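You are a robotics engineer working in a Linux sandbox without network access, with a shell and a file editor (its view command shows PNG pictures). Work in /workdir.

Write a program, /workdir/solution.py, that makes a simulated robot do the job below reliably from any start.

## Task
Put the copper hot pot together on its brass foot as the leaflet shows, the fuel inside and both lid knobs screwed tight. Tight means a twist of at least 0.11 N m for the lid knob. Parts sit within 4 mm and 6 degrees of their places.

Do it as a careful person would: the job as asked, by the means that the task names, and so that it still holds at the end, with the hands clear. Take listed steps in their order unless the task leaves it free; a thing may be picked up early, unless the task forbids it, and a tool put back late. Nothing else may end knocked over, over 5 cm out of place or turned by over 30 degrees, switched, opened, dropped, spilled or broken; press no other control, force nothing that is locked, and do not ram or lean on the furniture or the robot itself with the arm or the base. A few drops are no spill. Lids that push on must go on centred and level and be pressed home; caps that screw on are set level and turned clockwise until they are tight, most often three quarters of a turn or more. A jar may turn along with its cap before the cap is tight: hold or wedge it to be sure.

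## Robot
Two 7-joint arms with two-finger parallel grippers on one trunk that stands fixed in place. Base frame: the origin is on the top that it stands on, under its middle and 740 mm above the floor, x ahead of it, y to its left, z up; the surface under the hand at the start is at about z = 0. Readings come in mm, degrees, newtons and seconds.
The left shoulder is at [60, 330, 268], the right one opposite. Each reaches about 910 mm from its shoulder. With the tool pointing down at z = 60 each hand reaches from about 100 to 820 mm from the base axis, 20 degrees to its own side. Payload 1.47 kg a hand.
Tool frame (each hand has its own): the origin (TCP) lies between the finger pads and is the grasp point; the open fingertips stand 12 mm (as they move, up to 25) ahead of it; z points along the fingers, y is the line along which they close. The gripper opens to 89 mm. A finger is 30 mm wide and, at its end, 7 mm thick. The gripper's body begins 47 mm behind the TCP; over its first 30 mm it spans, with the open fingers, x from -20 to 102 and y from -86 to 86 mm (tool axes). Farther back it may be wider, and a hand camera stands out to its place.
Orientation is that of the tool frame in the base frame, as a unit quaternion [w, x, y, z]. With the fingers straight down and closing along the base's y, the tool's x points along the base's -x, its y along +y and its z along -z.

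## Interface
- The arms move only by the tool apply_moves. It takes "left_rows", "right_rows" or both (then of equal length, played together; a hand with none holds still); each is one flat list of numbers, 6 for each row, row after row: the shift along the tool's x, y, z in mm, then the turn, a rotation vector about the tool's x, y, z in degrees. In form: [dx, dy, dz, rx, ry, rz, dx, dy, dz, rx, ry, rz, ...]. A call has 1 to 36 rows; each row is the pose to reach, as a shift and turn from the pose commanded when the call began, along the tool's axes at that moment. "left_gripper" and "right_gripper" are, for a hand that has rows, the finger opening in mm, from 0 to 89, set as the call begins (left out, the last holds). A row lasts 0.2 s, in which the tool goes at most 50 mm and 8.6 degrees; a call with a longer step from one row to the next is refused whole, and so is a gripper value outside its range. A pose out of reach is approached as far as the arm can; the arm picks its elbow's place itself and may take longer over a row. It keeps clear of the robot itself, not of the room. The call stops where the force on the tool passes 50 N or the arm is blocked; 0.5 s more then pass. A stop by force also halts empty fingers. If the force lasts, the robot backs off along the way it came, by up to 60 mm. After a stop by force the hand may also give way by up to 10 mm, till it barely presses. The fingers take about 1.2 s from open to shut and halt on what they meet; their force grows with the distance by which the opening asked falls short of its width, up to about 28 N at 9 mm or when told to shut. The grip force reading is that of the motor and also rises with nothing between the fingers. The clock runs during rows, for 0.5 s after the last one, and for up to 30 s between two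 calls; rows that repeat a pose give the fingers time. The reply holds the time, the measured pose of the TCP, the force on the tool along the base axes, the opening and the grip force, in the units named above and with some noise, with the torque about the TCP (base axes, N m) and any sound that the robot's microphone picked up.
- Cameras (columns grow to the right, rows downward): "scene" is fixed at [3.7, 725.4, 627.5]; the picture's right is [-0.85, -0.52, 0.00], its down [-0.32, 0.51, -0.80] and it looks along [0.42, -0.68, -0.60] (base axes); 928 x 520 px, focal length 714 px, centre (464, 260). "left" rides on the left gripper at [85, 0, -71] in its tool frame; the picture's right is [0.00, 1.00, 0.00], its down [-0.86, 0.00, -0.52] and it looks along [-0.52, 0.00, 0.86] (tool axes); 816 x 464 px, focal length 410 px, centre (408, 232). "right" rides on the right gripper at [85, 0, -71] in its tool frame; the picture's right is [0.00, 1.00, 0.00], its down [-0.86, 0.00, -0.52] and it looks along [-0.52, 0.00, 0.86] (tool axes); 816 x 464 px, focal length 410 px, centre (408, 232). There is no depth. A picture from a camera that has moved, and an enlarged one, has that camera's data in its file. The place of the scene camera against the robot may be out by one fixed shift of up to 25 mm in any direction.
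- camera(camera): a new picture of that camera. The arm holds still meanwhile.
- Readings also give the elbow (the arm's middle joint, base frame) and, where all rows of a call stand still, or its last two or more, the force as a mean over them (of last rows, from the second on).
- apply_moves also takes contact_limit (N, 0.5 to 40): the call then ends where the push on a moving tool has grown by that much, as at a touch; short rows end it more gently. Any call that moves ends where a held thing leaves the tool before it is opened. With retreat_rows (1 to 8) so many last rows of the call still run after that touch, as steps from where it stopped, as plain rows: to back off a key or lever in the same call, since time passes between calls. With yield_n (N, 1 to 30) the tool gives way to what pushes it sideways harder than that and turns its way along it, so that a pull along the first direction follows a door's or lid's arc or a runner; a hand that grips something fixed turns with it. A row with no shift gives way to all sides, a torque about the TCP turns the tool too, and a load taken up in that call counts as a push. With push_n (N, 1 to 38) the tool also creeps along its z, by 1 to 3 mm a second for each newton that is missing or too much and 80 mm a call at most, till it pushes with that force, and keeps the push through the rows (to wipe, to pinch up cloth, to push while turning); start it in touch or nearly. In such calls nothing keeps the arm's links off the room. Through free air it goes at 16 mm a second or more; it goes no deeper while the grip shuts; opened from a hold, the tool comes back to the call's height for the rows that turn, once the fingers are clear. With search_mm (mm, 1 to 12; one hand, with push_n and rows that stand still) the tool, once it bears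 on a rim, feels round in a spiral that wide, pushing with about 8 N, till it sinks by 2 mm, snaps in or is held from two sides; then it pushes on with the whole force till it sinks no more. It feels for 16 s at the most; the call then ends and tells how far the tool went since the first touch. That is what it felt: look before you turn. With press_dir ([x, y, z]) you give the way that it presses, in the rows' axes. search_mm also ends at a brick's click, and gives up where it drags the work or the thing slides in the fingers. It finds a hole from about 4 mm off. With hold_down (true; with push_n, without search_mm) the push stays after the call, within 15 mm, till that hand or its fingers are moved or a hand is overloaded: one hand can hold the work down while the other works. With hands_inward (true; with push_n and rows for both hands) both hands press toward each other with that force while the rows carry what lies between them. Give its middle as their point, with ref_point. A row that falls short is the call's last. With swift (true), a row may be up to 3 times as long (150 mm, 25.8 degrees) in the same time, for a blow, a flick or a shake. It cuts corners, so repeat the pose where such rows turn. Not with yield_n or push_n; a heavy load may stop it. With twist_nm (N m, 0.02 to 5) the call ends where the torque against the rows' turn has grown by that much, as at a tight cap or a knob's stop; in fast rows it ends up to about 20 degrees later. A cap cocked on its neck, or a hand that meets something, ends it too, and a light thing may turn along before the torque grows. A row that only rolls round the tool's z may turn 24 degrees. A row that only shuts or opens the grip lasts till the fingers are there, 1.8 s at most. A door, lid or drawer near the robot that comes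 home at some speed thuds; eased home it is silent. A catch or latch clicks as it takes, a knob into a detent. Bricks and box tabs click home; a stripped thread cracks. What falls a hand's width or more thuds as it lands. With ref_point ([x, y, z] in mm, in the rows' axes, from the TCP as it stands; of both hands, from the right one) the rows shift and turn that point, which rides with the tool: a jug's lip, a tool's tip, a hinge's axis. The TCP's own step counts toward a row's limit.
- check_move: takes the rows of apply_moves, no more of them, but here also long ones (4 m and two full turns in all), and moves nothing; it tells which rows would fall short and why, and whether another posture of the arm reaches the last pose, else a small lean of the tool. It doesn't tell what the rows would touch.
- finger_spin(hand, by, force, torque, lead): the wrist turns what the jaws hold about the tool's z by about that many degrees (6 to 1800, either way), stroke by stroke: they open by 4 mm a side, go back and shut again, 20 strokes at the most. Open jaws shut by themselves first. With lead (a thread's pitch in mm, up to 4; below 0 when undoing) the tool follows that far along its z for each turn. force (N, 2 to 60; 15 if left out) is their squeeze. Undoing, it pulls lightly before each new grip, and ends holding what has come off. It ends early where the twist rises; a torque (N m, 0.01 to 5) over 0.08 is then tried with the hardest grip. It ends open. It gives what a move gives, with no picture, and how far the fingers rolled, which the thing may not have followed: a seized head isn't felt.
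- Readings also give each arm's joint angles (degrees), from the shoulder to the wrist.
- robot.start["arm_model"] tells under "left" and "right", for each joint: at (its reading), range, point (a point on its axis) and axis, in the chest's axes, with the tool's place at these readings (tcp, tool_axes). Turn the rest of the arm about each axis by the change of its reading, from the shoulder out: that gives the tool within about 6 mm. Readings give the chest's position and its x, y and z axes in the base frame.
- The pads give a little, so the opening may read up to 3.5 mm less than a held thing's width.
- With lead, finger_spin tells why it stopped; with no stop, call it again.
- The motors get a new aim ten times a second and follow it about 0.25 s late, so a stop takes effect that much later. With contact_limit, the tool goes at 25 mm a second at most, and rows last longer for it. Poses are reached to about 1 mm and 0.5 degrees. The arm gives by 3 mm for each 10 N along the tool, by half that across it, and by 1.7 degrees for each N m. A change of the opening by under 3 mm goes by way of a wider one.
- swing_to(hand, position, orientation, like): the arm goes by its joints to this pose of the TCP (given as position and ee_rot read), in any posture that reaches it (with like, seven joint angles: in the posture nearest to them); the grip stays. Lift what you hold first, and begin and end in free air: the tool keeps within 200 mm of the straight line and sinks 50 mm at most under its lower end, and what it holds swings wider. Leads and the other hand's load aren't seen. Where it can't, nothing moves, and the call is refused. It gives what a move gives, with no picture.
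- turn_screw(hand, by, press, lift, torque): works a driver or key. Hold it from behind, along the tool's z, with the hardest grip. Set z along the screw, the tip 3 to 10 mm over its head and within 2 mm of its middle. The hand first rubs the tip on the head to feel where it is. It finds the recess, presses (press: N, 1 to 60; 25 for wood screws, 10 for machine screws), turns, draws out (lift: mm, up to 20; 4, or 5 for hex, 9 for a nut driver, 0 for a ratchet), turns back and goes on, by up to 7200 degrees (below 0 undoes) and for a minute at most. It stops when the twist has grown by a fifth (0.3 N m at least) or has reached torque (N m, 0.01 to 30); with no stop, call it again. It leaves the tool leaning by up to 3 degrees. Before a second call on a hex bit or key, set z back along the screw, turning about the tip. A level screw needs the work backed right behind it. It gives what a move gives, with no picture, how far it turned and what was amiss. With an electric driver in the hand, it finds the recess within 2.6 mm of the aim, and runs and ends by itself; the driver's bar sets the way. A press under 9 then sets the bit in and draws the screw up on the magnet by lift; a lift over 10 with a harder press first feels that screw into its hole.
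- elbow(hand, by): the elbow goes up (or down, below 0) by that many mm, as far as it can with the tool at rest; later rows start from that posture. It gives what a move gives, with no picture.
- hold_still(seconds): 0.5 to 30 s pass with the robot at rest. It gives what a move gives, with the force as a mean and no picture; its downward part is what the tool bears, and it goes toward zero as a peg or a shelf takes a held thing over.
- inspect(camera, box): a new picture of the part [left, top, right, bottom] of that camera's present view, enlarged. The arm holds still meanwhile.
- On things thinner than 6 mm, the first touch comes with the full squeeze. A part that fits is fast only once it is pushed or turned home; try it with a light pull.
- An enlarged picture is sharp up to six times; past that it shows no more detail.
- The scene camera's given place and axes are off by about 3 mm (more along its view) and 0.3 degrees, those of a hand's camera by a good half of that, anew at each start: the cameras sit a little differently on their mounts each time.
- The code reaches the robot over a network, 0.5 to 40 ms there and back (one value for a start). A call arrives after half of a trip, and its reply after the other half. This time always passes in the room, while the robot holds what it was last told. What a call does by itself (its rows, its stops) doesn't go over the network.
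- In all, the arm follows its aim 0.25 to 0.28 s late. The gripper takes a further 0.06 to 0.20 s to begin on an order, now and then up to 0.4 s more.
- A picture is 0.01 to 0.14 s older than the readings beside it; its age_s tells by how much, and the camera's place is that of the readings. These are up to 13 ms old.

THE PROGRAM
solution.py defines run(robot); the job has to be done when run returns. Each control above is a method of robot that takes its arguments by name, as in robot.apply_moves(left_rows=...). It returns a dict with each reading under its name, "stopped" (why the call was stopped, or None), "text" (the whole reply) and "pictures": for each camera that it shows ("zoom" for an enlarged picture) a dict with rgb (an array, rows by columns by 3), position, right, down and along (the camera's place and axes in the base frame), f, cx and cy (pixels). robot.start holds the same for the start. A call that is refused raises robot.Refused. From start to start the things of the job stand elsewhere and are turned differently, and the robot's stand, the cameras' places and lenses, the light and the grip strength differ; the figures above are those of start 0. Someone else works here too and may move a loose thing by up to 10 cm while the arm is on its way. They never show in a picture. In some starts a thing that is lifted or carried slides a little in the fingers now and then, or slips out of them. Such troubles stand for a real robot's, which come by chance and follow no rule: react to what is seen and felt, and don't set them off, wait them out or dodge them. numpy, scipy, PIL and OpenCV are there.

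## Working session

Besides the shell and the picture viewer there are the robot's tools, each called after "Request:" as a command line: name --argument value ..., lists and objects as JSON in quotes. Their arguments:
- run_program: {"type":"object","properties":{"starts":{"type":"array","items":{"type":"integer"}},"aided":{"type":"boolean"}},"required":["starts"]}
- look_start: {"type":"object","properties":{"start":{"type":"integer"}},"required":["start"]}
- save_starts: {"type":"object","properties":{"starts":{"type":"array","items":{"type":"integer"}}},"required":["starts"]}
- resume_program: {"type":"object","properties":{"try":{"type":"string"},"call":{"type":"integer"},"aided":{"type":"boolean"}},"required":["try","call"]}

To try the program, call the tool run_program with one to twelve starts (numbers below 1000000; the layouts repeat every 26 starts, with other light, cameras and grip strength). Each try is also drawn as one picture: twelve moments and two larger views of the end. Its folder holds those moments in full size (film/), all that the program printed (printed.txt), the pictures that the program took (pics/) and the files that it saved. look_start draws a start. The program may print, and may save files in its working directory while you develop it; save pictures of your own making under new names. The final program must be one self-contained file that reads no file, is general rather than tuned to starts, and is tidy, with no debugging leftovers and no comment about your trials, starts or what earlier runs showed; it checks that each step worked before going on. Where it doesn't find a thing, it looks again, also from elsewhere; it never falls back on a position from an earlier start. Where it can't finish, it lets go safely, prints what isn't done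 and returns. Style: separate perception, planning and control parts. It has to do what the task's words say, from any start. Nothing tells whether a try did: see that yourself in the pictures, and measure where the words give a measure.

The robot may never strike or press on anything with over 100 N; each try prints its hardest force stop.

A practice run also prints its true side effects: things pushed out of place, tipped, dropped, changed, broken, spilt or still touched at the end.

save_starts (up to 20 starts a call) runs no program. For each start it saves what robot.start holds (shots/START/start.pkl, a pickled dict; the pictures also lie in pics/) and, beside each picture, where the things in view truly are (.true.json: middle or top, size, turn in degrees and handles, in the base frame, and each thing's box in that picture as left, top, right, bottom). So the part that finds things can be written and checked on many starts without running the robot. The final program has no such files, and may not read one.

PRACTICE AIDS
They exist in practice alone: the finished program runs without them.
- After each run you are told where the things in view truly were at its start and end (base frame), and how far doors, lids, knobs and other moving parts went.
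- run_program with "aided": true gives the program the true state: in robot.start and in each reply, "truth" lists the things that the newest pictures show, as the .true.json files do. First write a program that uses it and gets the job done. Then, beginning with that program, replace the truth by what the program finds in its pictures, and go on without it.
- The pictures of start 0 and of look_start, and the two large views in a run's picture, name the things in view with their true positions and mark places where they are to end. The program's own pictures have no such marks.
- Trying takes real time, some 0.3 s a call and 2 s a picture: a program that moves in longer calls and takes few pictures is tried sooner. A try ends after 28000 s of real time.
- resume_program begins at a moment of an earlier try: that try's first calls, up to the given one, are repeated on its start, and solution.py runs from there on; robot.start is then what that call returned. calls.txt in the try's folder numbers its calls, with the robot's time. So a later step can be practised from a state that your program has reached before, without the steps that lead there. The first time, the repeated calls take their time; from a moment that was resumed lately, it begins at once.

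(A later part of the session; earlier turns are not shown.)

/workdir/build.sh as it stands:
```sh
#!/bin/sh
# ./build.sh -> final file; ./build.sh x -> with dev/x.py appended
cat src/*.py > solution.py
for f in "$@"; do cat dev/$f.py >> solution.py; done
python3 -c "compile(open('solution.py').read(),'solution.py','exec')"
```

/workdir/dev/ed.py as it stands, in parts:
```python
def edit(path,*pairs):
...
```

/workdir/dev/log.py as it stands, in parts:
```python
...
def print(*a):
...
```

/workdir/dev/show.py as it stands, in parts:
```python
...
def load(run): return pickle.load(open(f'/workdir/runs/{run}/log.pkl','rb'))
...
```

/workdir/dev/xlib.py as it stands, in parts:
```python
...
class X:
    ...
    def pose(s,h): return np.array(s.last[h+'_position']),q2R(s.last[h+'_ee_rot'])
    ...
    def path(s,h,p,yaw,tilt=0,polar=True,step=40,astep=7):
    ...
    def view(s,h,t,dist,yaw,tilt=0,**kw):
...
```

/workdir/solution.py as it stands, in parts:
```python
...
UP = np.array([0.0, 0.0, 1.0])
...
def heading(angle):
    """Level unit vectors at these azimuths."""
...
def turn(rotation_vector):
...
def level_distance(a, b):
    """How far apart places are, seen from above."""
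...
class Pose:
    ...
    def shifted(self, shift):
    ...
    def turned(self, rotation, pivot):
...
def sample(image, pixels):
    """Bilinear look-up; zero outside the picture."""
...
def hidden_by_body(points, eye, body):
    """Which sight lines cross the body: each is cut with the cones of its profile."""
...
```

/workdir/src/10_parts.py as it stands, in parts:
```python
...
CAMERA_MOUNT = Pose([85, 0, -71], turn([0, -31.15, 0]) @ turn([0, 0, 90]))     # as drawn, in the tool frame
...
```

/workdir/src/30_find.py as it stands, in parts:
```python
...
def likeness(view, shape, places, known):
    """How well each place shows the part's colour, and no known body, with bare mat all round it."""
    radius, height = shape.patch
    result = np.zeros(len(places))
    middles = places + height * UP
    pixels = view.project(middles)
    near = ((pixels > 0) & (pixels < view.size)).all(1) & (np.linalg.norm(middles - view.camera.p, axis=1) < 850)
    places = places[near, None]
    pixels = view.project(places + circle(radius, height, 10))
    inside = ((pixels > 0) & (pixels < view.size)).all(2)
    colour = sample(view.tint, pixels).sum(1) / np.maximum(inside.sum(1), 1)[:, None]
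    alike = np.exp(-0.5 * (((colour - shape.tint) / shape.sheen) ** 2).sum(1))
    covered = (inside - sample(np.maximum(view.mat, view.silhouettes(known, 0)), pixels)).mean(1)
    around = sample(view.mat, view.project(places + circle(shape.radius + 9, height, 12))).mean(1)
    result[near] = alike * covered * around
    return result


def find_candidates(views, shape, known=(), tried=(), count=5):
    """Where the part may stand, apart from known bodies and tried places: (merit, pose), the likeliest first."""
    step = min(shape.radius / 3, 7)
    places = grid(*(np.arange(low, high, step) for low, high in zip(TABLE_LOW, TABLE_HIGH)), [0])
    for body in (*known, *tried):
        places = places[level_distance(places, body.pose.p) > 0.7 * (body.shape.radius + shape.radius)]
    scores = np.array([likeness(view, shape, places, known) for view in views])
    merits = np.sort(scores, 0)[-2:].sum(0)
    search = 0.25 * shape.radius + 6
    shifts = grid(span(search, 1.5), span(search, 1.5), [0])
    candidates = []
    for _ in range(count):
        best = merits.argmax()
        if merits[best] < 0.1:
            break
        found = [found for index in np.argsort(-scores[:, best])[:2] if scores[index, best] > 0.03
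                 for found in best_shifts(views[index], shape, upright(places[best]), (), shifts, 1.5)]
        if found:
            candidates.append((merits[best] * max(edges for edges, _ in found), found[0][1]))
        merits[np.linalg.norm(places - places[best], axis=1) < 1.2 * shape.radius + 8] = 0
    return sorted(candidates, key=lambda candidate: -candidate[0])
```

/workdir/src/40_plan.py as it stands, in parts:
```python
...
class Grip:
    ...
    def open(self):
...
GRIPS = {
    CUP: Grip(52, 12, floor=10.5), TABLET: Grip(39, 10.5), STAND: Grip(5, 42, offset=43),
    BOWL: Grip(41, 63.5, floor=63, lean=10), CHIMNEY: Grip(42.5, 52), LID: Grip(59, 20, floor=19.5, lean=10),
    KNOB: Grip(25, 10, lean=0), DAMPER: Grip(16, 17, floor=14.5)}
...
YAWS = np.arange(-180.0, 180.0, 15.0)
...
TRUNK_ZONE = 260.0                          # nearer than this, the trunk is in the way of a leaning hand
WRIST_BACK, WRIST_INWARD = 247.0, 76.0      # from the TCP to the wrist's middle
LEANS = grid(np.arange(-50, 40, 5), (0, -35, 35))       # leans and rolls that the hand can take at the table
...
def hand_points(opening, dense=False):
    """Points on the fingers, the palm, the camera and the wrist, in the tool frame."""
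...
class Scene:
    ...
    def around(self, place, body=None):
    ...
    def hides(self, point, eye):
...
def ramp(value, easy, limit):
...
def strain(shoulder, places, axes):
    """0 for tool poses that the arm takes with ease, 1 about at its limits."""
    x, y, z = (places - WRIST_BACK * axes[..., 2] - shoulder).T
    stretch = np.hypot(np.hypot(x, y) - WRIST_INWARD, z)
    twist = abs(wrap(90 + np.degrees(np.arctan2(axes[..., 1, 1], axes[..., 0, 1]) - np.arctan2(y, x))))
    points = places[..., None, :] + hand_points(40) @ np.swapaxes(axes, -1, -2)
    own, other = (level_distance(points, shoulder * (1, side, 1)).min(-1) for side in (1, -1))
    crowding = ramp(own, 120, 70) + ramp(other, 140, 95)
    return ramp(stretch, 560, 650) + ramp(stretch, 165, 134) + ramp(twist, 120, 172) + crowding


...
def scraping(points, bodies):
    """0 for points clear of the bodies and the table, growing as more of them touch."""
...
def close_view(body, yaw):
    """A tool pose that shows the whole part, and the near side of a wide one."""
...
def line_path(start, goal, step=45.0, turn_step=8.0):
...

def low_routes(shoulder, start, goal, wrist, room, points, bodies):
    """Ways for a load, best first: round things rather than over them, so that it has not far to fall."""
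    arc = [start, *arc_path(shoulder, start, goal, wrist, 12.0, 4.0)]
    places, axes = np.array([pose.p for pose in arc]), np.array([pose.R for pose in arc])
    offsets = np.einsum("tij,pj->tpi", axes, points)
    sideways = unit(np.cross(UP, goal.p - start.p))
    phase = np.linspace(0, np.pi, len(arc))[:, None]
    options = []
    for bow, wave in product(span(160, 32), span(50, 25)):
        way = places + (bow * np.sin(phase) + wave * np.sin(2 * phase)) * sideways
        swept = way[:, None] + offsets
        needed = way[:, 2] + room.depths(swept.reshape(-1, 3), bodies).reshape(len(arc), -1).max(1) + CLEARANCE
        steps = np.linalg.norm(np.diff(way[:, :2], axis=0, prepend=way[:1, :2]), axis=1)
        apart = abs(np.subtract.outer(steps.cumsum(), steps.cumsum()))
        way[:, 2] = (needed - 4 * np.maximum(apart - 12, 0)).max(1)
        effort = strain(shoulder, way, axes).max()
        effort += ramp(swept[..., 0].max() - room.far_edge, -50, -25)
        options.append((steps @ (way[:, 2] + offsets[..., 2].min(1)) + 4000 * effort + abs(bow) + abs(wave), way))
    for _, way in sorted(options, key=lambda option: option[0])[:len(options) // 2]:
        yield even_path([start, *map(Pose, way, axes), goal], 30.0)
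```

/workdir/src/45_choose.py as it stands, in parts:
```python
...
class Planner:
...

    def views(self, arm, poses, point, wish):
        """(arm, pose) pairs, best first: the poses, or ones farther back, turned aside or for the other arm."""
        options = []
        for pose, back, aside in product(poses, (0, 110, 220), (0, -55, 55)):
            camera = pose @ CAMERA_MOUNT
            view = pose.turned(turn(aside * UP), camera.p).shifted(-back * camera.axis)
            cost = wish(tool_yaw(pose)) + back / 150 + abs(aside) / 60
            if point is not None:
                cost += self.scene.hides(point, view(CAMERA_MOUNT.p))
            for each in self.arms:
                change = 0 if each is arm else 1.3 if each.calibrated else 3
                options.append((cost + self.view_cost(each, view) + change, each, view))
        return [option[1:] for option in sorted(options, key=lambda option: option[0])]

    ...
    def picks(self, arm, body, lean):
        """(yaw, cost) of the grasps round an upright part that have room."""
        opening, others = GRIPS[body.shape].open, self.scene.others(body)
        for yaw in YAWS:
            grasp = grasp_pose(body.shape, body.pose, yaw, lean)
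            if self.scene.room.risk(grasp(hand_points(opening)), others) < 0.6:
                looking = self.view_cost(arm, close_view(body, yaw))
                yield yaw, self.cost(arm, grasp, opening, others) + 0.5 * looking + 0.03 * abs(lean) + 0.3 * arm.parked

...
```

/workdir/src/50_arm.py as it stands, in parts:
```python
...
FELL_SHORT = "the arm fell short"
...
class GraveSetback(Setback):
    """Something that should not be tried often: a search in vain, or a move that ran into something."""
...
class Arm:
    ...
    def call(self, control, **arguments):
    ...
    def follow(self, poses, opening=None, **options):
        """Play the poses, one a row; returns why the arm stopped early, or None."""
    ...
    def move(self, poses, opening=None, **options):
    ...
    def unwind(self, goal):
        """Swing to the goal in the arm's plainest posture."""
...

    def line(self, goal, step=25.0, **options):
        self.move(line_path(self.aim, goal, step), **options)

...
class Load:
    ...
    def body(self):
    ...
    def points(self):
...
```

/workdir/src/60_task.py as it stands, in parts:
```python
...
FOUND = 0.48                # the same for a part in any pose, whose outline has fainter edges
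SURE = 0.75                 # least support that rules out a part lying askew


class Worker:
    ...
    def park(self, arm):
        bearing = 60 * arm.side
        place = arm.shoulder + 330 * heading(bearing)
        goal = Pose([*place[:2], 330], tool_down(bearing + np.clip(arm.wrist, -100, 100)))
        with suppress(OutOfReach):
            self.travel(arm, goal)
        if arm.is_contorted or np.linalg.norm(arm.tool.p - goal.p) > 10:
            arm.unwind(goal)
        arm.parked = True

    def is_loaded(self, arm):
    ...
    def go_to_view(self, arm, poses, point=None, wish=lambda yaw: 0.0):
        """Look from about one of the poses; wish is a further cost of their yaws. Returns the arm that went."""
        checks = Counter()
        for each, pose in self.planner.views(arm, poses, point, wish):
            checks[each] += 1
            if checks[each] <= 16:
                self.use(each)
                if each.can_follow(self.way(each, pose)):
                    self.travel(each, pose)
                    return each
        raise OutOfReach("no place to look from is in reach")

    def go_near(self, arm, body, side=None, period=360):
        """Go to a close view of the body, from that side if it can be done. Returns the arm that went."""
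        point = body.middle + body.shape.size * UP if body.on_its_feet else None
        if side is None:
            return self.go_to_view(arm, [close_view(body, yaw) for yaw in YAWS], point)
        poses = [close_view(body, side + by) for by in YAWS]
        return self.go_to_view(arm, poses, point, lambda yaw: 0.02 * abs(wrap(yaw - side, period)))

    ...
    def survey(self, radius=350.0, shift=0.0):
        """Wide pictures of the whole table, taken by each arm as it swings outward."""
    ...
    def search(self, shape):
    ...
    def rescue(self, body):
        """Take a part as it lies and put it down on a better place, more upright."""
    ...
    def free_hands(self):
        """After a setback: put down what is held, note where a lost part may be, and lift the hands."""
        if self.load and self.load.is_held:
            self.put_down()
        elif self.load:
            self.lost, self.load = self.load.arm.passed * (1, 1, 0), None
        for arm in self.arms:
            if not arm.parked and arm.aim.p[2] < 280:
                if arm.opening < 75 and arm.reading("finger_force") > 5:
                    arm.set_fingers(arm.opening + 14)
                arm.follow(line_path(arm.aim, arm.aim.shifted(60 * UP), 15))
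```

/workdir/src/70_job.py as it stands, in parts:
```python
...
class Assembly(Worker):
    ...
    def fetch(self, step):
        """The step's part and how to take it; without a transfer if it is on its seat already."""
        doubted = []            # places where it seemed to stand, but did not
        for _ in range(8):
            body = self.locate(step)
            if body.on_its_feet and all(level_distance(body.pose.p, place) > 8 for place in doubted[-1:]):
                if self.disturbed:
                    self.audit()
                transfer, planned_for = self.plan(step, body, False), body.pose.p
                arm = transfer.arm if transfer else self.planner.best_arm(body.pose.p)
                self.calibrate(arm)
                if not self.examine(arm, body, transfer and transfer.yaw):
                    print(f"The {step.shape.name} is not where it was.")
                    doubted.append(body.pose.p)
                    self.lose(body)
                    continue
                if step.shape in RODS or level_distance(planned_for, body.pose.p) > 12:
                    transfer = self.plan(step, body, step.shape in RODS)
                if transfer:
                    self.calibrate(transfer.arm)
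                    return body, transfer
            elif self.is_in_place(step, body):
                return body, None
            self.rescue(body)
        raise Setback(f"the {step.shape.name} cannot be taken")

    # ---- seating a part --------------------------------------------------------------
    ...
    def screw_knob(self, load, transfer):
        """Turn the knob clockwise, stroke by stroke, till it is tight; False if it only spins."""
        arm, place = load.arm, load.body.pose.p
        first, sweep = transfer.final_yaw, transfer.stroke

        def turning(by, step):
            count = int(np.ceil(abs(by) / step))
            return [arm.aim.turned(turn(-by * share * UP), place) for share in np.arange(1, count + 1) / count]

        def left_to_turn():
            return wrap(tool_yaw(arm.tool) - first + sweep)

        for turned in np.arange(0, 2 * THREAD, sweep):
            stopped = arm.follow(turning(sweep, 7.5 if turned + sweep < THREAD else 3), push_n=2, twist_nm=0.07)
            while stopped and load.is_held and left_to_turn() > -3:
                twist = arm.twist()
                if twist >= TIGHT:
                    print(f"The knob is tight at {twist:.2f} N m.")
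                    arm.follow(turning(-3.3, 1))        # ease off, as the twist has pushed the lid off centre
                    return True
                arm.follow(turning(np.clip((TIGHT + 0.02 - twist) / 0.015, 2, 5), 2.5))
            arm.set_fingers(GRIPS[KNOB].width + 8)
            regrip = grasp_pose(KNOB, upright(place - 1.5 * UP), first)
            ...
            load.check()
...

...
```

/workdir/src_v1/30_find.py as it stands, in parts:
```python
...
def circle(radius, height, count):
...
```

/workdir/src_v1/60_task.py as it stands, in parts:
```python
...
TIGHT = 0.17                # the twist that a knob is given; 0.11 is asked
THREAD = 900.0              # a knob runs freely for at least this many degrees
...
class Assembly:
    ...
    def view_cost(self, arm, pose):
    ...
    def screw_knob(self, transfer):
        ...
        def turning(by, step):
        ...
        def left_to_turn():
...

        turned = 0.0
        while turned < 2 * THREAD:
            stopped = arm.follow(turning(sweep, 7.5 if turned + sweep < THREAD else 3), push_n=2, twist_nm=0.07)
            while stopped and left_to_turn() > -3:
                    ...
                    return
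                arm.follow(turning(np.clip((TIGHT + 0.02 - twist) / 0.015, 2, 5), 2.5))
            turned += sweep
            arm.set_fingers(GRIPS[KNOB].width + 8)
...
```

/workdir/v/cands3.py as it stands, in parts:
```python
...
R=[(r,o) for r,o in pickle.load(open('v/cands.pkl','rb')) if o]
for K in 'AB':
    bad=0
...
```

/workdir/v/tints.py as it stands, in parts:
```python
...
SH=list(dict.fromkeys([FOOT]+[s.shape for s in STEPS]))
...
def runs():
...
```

```bash
cd /workdir && python3 - <<'E'
import glob,re,os
for f in sorted(glob.glob('runs/0[1-3]*/trace.txt')):
    d=os.path.dirname(f)
    sw=[float(l.split()[1]) for l in open(d+'/calls.txt') if 'swing' in l]
    L=[l for l in open(f) if ' mv ' in l]
    for t in sw:
        p=[l for l in L if float(l[1:l.index(']')])<t-0.5]
        if p:
            l=p[-1]; print(d[5:],t,re.search(r'-> (\[.*?\])',l).group(1),l[l.rfind('J '):].strip())
E
grep -h -c "fell short" runs/02[1-9]*/printed.txt runs/03*/printed.txt runs/0[23]*/trace.txt 2>/dev/null | awk '{s+=($1>0);n++} END{print s,n}'; grep -n "def circle" -A6 src/00_geometry.py;  grep -n "def heading" -A5 src/00_geometry.py; grep -n "def turned" -A5 src/00_geometry.py; grep -n "hides\|go_to_view(" src/*.py
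```

```text
019_start4 455.7 [ 225.7 -616.6  326.2] J [  86   32 -155  127   13   82    7]
019_start4 459.0 [ 225.7 -616.6  326.2] J [  86   32 -155  127   13   82    7]
021_start136 615.3 [ 222.5 -615.2  330.7] J [-152   64  133  122  -43  107  147]
022_start201 376.7 [ 219.9 -216.   160.4] J [ 92  23 -21  98   9  59 -19]
022_start201 461.6 [178.5 146.9 225.9] J [ 20   8  57 111  -7  64  20]
022_start201 974.6 [223.2 614.3 331.2] J [-159   58  133  123  -39  101  133]
023_start1007 84.3 [ 225.7 -614.7  330. ] J [-152   64  132  123  -43  106   18]
023_start1007 577.5 [ 239.  -152.9  211.6] J [  4  28  75 106 -29  68 -44]
023_start1010 83.5 [ 225.6 -614.4  331.7] J [-154   62  132  122  -42  104   11]
023_start1011 131.3 [ 225.1 -615.1  330. ] J [-148   68  133  122  -45  109  -49]
023_start1011 257.0 [ 188.1 -161.6  216.7] J [112  10 -39 109   7  63 -93]
023_start1017 630.1 [226.5 615.9 326.4] J [  88   32 -156  127   12   82 -112]
026_start2005 716.7 [227.  616.5 327.5] J [  88   31 -156  126   12   83 -113]
026_start2007 84.3 [ 226.4 -616.1  331.1] J [-154   62  132  123  -42  104   13]
026_start2011 427.4 [224.6 616.7 331.3] J [-146   70  133  121  -47  111  -48]
026_start2011 651.5 [222.9 616.2 328.3] J [-160   58  132  124  -39  100  116]
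028_start2019 71.9 [162.1 158.6 155.4] J [ 66  10  11 116  -2  53 -85]
028_start2019 751.2 [222.6 615.5 331.2] J [  87   32 -156  126   12   83 -113]
028_start2019 770.1 [258.4 251.6 162.7] J [ 26  56  72  81 -53  80  29]
028_start2019 841.2 [ 223.6 -615.8  331.5] J [-153   63  133  122  -43  106   57]
028_start2019 1002.2 [266.6 315.6 265.5] J [ 65  61  40  19 -35 102 -21]
028_start2021 684.1 [ 52.6 -96.7 307.9] J [ 47 -13  38 114   8  76 -16]
028_start2021 949.6 [244.9 603.  323.5] J [  12   46 -112  105 -138  -94  175]
031_start2024 83.8 [ 223.9 -615.5  329.3] J [-152   64  132  122  -43  106   19]
031_start2045 70.1 [162.7 148.7 157.6] J [ 82   8  -4 119   1  52 -76]
13 171
64:def circle(radius, height, count):
65-    return radius * heading(np.linspace(0, 360, count, endpoint=False)) + height * UP
66-
67-
68-def grid(*ranges):
69-    return np.stack(np.meshgrid(*ranges, indexing="ij"), -1).reshape(-1, len(ranges))
70-
34:def heading(angle):
35-    """Level unit vectors at these azimuths."""
36-    angle = np.radians(angle)
37-    return np.stack([np.cos(angle), np.sin(angle), np.zeros_like(angle)], -1)
38-
39-
96:    def turned(self, rotation, pivot):
97-        return Pose(pivot + rotation @ (self.p - pivot), rotation @ self.R)
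98-
99-    @property
100-    def axis(self):
101-        return self.R[:, 2]
src/40_plan.py:151:    def hides(self, point, eye):
src/45_choose.py:63:                cost += self.scene.hides(point, view(CAMERA_MOUNT.p))
src/60_task.py:52:    def go_to_view(self, arm, poses, point=None, wish=lambda yaw: 0.0):
src/60_task.py:68:            return self.go_to_view(arm, [close_view(body, yaw) for yaw in YAWS], point)
src/60_task.py:70:        return self.go_to_view(arm, poses, point, lambda yaw: 0.02 * abs(wrap(yaw - side, period)))
src/60_task.py:80:                arm = self.go_to_view(arm, [viewpoint(point, distance, yaw) for yaw in YAWS], point, crowding)
src/70_job.py:147:        arm = self.go_to_view(arm, poses)
```

```bash
cd /workdir && python3 - <<'E'
import sys; sys.path.insert(0,'dev')
from ed import edit
edit('src/30_find.py',
'''    """How well each place shows the part's colour, and no known body, with bare mat all round it."""
    radius, height = shape.patch
    result = np.zeros(len(places))
''','''    """How well each place shows the part's colour, and no known body, with mat all round it; and how bare it is."""
    radius, height = shape.patch
    result = np.zeros((2, len(places)))
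''',
"    result[near] = alike * covered * around\n","    result[:, near] = alike * covered * around, sample(view.mat, pixels).mean(1)\n",
'''    scores = np.array([likeness(view, shape, places, known) for view in views])
    merits = np.sort(scores, 0)[-2:].sum(0)
''','''    scores, bare = np.stack([likeness(view, shape, places, known) for view in views], 1)
    merits = np.sort(scores, 0)[-2:].sum(0) * (1 - 0.7 * np.sort(bare, 0)[-2:].min(0))
''')
edit('src/10_parts.py',
'''    @property
    def on_its_feet(self):
''','''    @property
    def crown(self):
        """A ring of points just over it."""
        return self.middle * (1, 1, 0) + circle(self.shape.radius, self.top + 1, 6)

    @property
    def on_its_feet(self):
''')
edit('src/40_plan.py',
'''    def hides(self, point, eye):
        return any(hidden_by_body(point[None], eye, body)[0] for body in self.around(point))
''','''    def hides(self, points, eye):
        """The share of the points that is hidden from the eye."""
        return np.any([hidden_by_body(points, eye, body) for body in self.around(points.mean(0))], 0).mean()
''',
'''    own, other = (level_distance(points, shoulder * (1, side, 1)).min(-1) for side in (1, -1))
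    crowding = ramp(own, 120, 70) + ramp(other, 140, 95)
''','''    own, other = (level_distance(points, shoulder * (1, side, 1)) for side in (1, -1))
    other = other - SHOULDER_BULGE * (points[..., 2] > shoulder[2] / 2)
    crowding = ramp(own.min(-1), 120, 70) + ramp(other.min(-1), 130, 95)
''',
'''WRIST_BACK, WRIST_INWARD =''','''SHOULDER_BULGE = 37.0                       # how far a shoulder stands out over its column
WRIST_BACK, WRIST_INWARD =''',
'''def low_routes(''','''def ways_up(start, room, points, bodies):
    """Ways to raise the hand, safest first: straight, or after a step aside or a turn."""
    steps = [0 * UP, *(length * way for length in (10, 30) for way in heading(YAWS[::3]))]
    options = []
    for rise, step, angle in product((0, 30), steps, (0, -25, 25)):
        lifted = start.shifted(rise * UP)
        aside = lifted.turned(turn(angle * UP), lifted.p).shifted(step)
        path = line_path(start, lifted, 15) + line_path(lifted, aside, 5, 5)
        path += line_path(aside, aside.shifted((60 - rise) * UP), 15)
        risk = max(scraping(pose(points), bodies) + room.risk(pose(points), ()) for pose in path)
        options.append((risk + 0.01 * (np.linalg.norm(step) + abs(angle)), path))
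    least = min(cost for cost, _ in options)
    return [path for cost, path in sorted(options, key=lambda option: option[0]) if cost < least + 0.5]


def low_routes(''')
edit('src/45_choose.py',
"    def views(self, arm, poses, point, wish):","    def views(self, arm, poses, points, wish):",
'''            if point is not None:
                cost += self.scene.hides(point, view(CAMERA_MOUNT.p))
''','''            if points is not None:
                cost += self.scene.hides(points, view(CAMERA_MOUNT.p))
''',
'''        """(yaw, cost) of the grasps round an upright part that have room."""
        opening, others = GRIPS[body.shape].open, self.scene.others(body)
''','''        """(yaw, cost) of the grasps round an upright part that have room."""
        opening, others, crown = GRIPS[body.shape].open, self.scene.others(body), body.crown
''',
'''                looking = self.view_cost(arm, close_view(body, yaw))
''','''                looking = self.view_cost(arm, close_view(body, yaw)) + 3 * self.scene.hides(crown, grasp(CAMERA_MOUNT.p))
''')
edit('src/60_task.py',
'''SURE = 0.75                 # least support that rules out a part lying askew
''','''SURE = 0.75                 # least support that rules out a part lying askew
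ALOFT = 280.0               # a hand that is higher than this is clear of the work
''',
'''            arm.unwind(goal)
        arm.parked = True
''','''            self.lift_clear(arm)
            arm.unwind(goal)
        arm.parked = True

    def lift_clear(self, arm):
        """Work the hand upward where the robot's own body or the arm's limits bar the straight way."""
        def first_way():
            ways = ways_up(arm.aim, self.scene.room, hand_points(round(arm.opening), True), self.scene.around(arm.aim.p))
            return next(filter(arm.can_follow, ways), None)

        while arm.aim.p[2] < ALOFT:
            way = first_way()
            if not way:
                arm.raise_elbow()
                way = first_way()
            if not way:
                raise GraveSetback("the hand cannot be lifted clear")
            arm.move(way)
''',
'''    def go_to_view(self, arm, poses, point=None, wish=lambda yaw: 0.0):
        """Look from about one of the poses; wish is a further cost of their yaws. Returns the arm that went."""
''','''    def go_to_view(self, arm, poses, points=None, wish=lambda yaw: 0.0):
        """Get the points in sight from about one of the poses; wish is a cost of their yaws. Returns the arm used."""
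''',
"self.planner.views(arm, poses, point, wish)","self.planner.views(arm, poses, points, wish)",
'''        point = body.middle + body.shape.size * UP if body.on_its_feet else None
''','''        crown = body.crown if body.on_its_feet else None
''',
"for yaw in YAWS], point)\n","for yaw in YAWS], crown)\n",
"self.go_to_view(arm, poses, point, lambda","self.go_to_view(arm, poses, crown, lambda",
"for yaw in YAWS], point, crowding)","for yaw in YAWS], point[None], crowding)",
"arm.aim.p[2] < 280:","arm.aim.p[2] < ALOFT:")
edit('src/50_arm.py',
'''    def line(self, goal''','''    def raise_elbow(self):
        self.call("elbow", hand=self.name, by=100)
        self.at_rest = False

    def line(self, goal''')
edit('src/70_job.py',
'''        doubted = []            # places where it seemed to stand, but did not
''','''        doubted = None          # where it last seemed to stand, but did not
''',
"all(level_distance(body.pose.p, place) > 8 for place in doubted[-1:]):","(doubted is None or level_distance(body.pose.p, doubted) > 8):",
"doubted.append(body.pose.p)","doubted = body.pose.p",
'''            self.rescue(body)
        raise''','''            self.rescue(body)
            doubted = None
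        raise''',
'''        for turned in np.arange(0, 2 * THREAD, sweep):
''','''        turned = 0.0
        while turned < 2 * THREAD:
''',
"            while stopped and load.is_held","            while stopped not in (None, FELL_SHORT) and load.is_held",
'''                arm.follow(turning(np.clip((TIGHT + 0.02 - twist) / 0.015, 2, 5), 2.5))
''','''                stopped = arm.follow(turning(np.clip((TIGHT + 0.02 - twist) / 0.015, 2, 5), 2.5)) or stopped
            turned += max(sweep - left_to_turn(), 20)
''')
E
./build.sh; python3 dev/lint.py; awk 'length>120' solution.py
cat > v/cands4.py <<'E'
import sys; sys.path.insert(0,'/workdir/v')
from tints import *
def one(run):
    V=survey(run)
    if len(V)<6: return run,None
    return run,{('A',sh.name):[(m,p.p) for m,p in find_candidates(V,sh)] for sh in SH}
if __name__=='__main__':
    with Pool(2) as p: R=p.map(one,runs(),1)
    pickle.dump(R,open('/workdir/v/cands.pkl','wb'))
E
export OMP_NUM_THREADS=1; time python3 v/cands4.py;  python3 v/cands2.py | sed 's/np.float64//g; s/start//g'; sed -i "s/for K in 'AB'/for K in 'A'/" v/cands3.py; python3 v/cands3.py
```

```text
once: ['__call__', '__matmul__']
undefined: set()
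go_to_view unused {'yaw'}
attrs never read: set()
methods never used: []
2377 lines
                looking = self.view_cost(arm, close_view(body, yaw)) + 3 * self.scene.hides(crown, grasp(CAMERA_MOUNT.p))
            ways = ways_up(arm.aim, self.scene.room, hand_points(round(arm.opening), True), self.scene.around(arm.aim.p))
brass foot A 77 true low [0.68 0.73 0.73 0.78] false hi [0.3  0.32 0.33] worst [('150', (0.68), (0.2)), ('20', (0.73), (0.21)), ('141', (0.73), (0.21))]
fuel cup A 77 true low [1.05 1.08 1.15 1.16] false hi [0.67 0.7  0.72] worst [('2022', (1.22), (0.7)), ('1', (1.2), (0.67)), ('1016', (1.15), (0.61))]
fuel tablet A 77 true low [1.28 1.37 1.38 1.41] false hi [0 0 0] worst [('2026', (1.28), np.int64(0)), ('207', (1.37), np.int64(0)), ('1012', (1.38), np.int64(0))]
vented stand A 77 true low [0.48 0.49 0.66 0.66] false hi [0.31 0.33 0.34] worst [('2016', (0.49), (0.27)), ('2018', (0.48), (0.21)), ('146', (0.66), (0.27))]
copper bowl A 77 true low [0.41 0.42 0.47 0.51] false hi [0.46 0.48 0.5 ] worst [('150', (0.42), (0.39)), ('1', (0.58), (0.37)), ('20', (0.41), (0.19))]
copper chimney A 77 true low [0.36 0.5  0.54 0.64] false hi [0.48 0.56 0.58] worst [('8', (0.36), (0.16)), ('150', (0.54), (0.33)), ('2025', (0.89), (0.58))]
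ring lid A 77 true low [0.98 1.   1.03 1.06] false hi [0.59 0.66 0.69] worst [('4', (0.98), (0.36)), ('2021', (1.03), (0.41)), ('108', (1.0), (0.33))]
lid knob A 154 true low [0.56 0.6  0.67 0.69] false hi [0.45 0.61 0.61] worst [('2023', (0.6), (0.29)), ('1009', (0.56), (0.24)), ('203', (0.69), (0.28))]
brass damper A 77 true low [0.   0.45 0.67 0.72] false hi [0.43 0.71 0.79] worst [('2020', (0.0), (0.12)), ('0', (0.45), (0.13)), ('114', (0.67), (0.29))]
A 032_start2020 missing ['brass damper']
A bad 1
real	1m49.941s
user	3m27.616s
sys	0m7.608s
```

```bash
cd /workdir && ls && awk 'length>120 {print FILENAME": "FNR": "$0}' src/*.py && cat build.sh
```

```text
build.sh
dev
ev.sh
mk.sh
mont.py
pics
runs
shots
solution.py
src
src_v1
src_v2
src_v3
src_v4
src_v5
src_v6
src_v7
start0
tab.py
trace.txt
tv.sh
v
src/45_choose.py: 98:                 looking = self.view_cost(arm, close_view(body, yaw)) + 3 * self.scene.hides(crown, grasp(CAMERA_MOUNT.p))
src/60_task.py: 44:             ways = ways_up(arm.aim, self.scene.room, hand_points(round(arm.opening), True), self.scene.around(arm.aim.p))
#!/bin/sh
# ./build.sh -> final file; ./build.sh x -> with dev/x.py appended
cat src/*.py > solution.py
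for f in "$@"; do cat dev/$f.py >> solution.py; done
python3 -c "compile(open('solution.py').read(),'solution.py','exec')"
```

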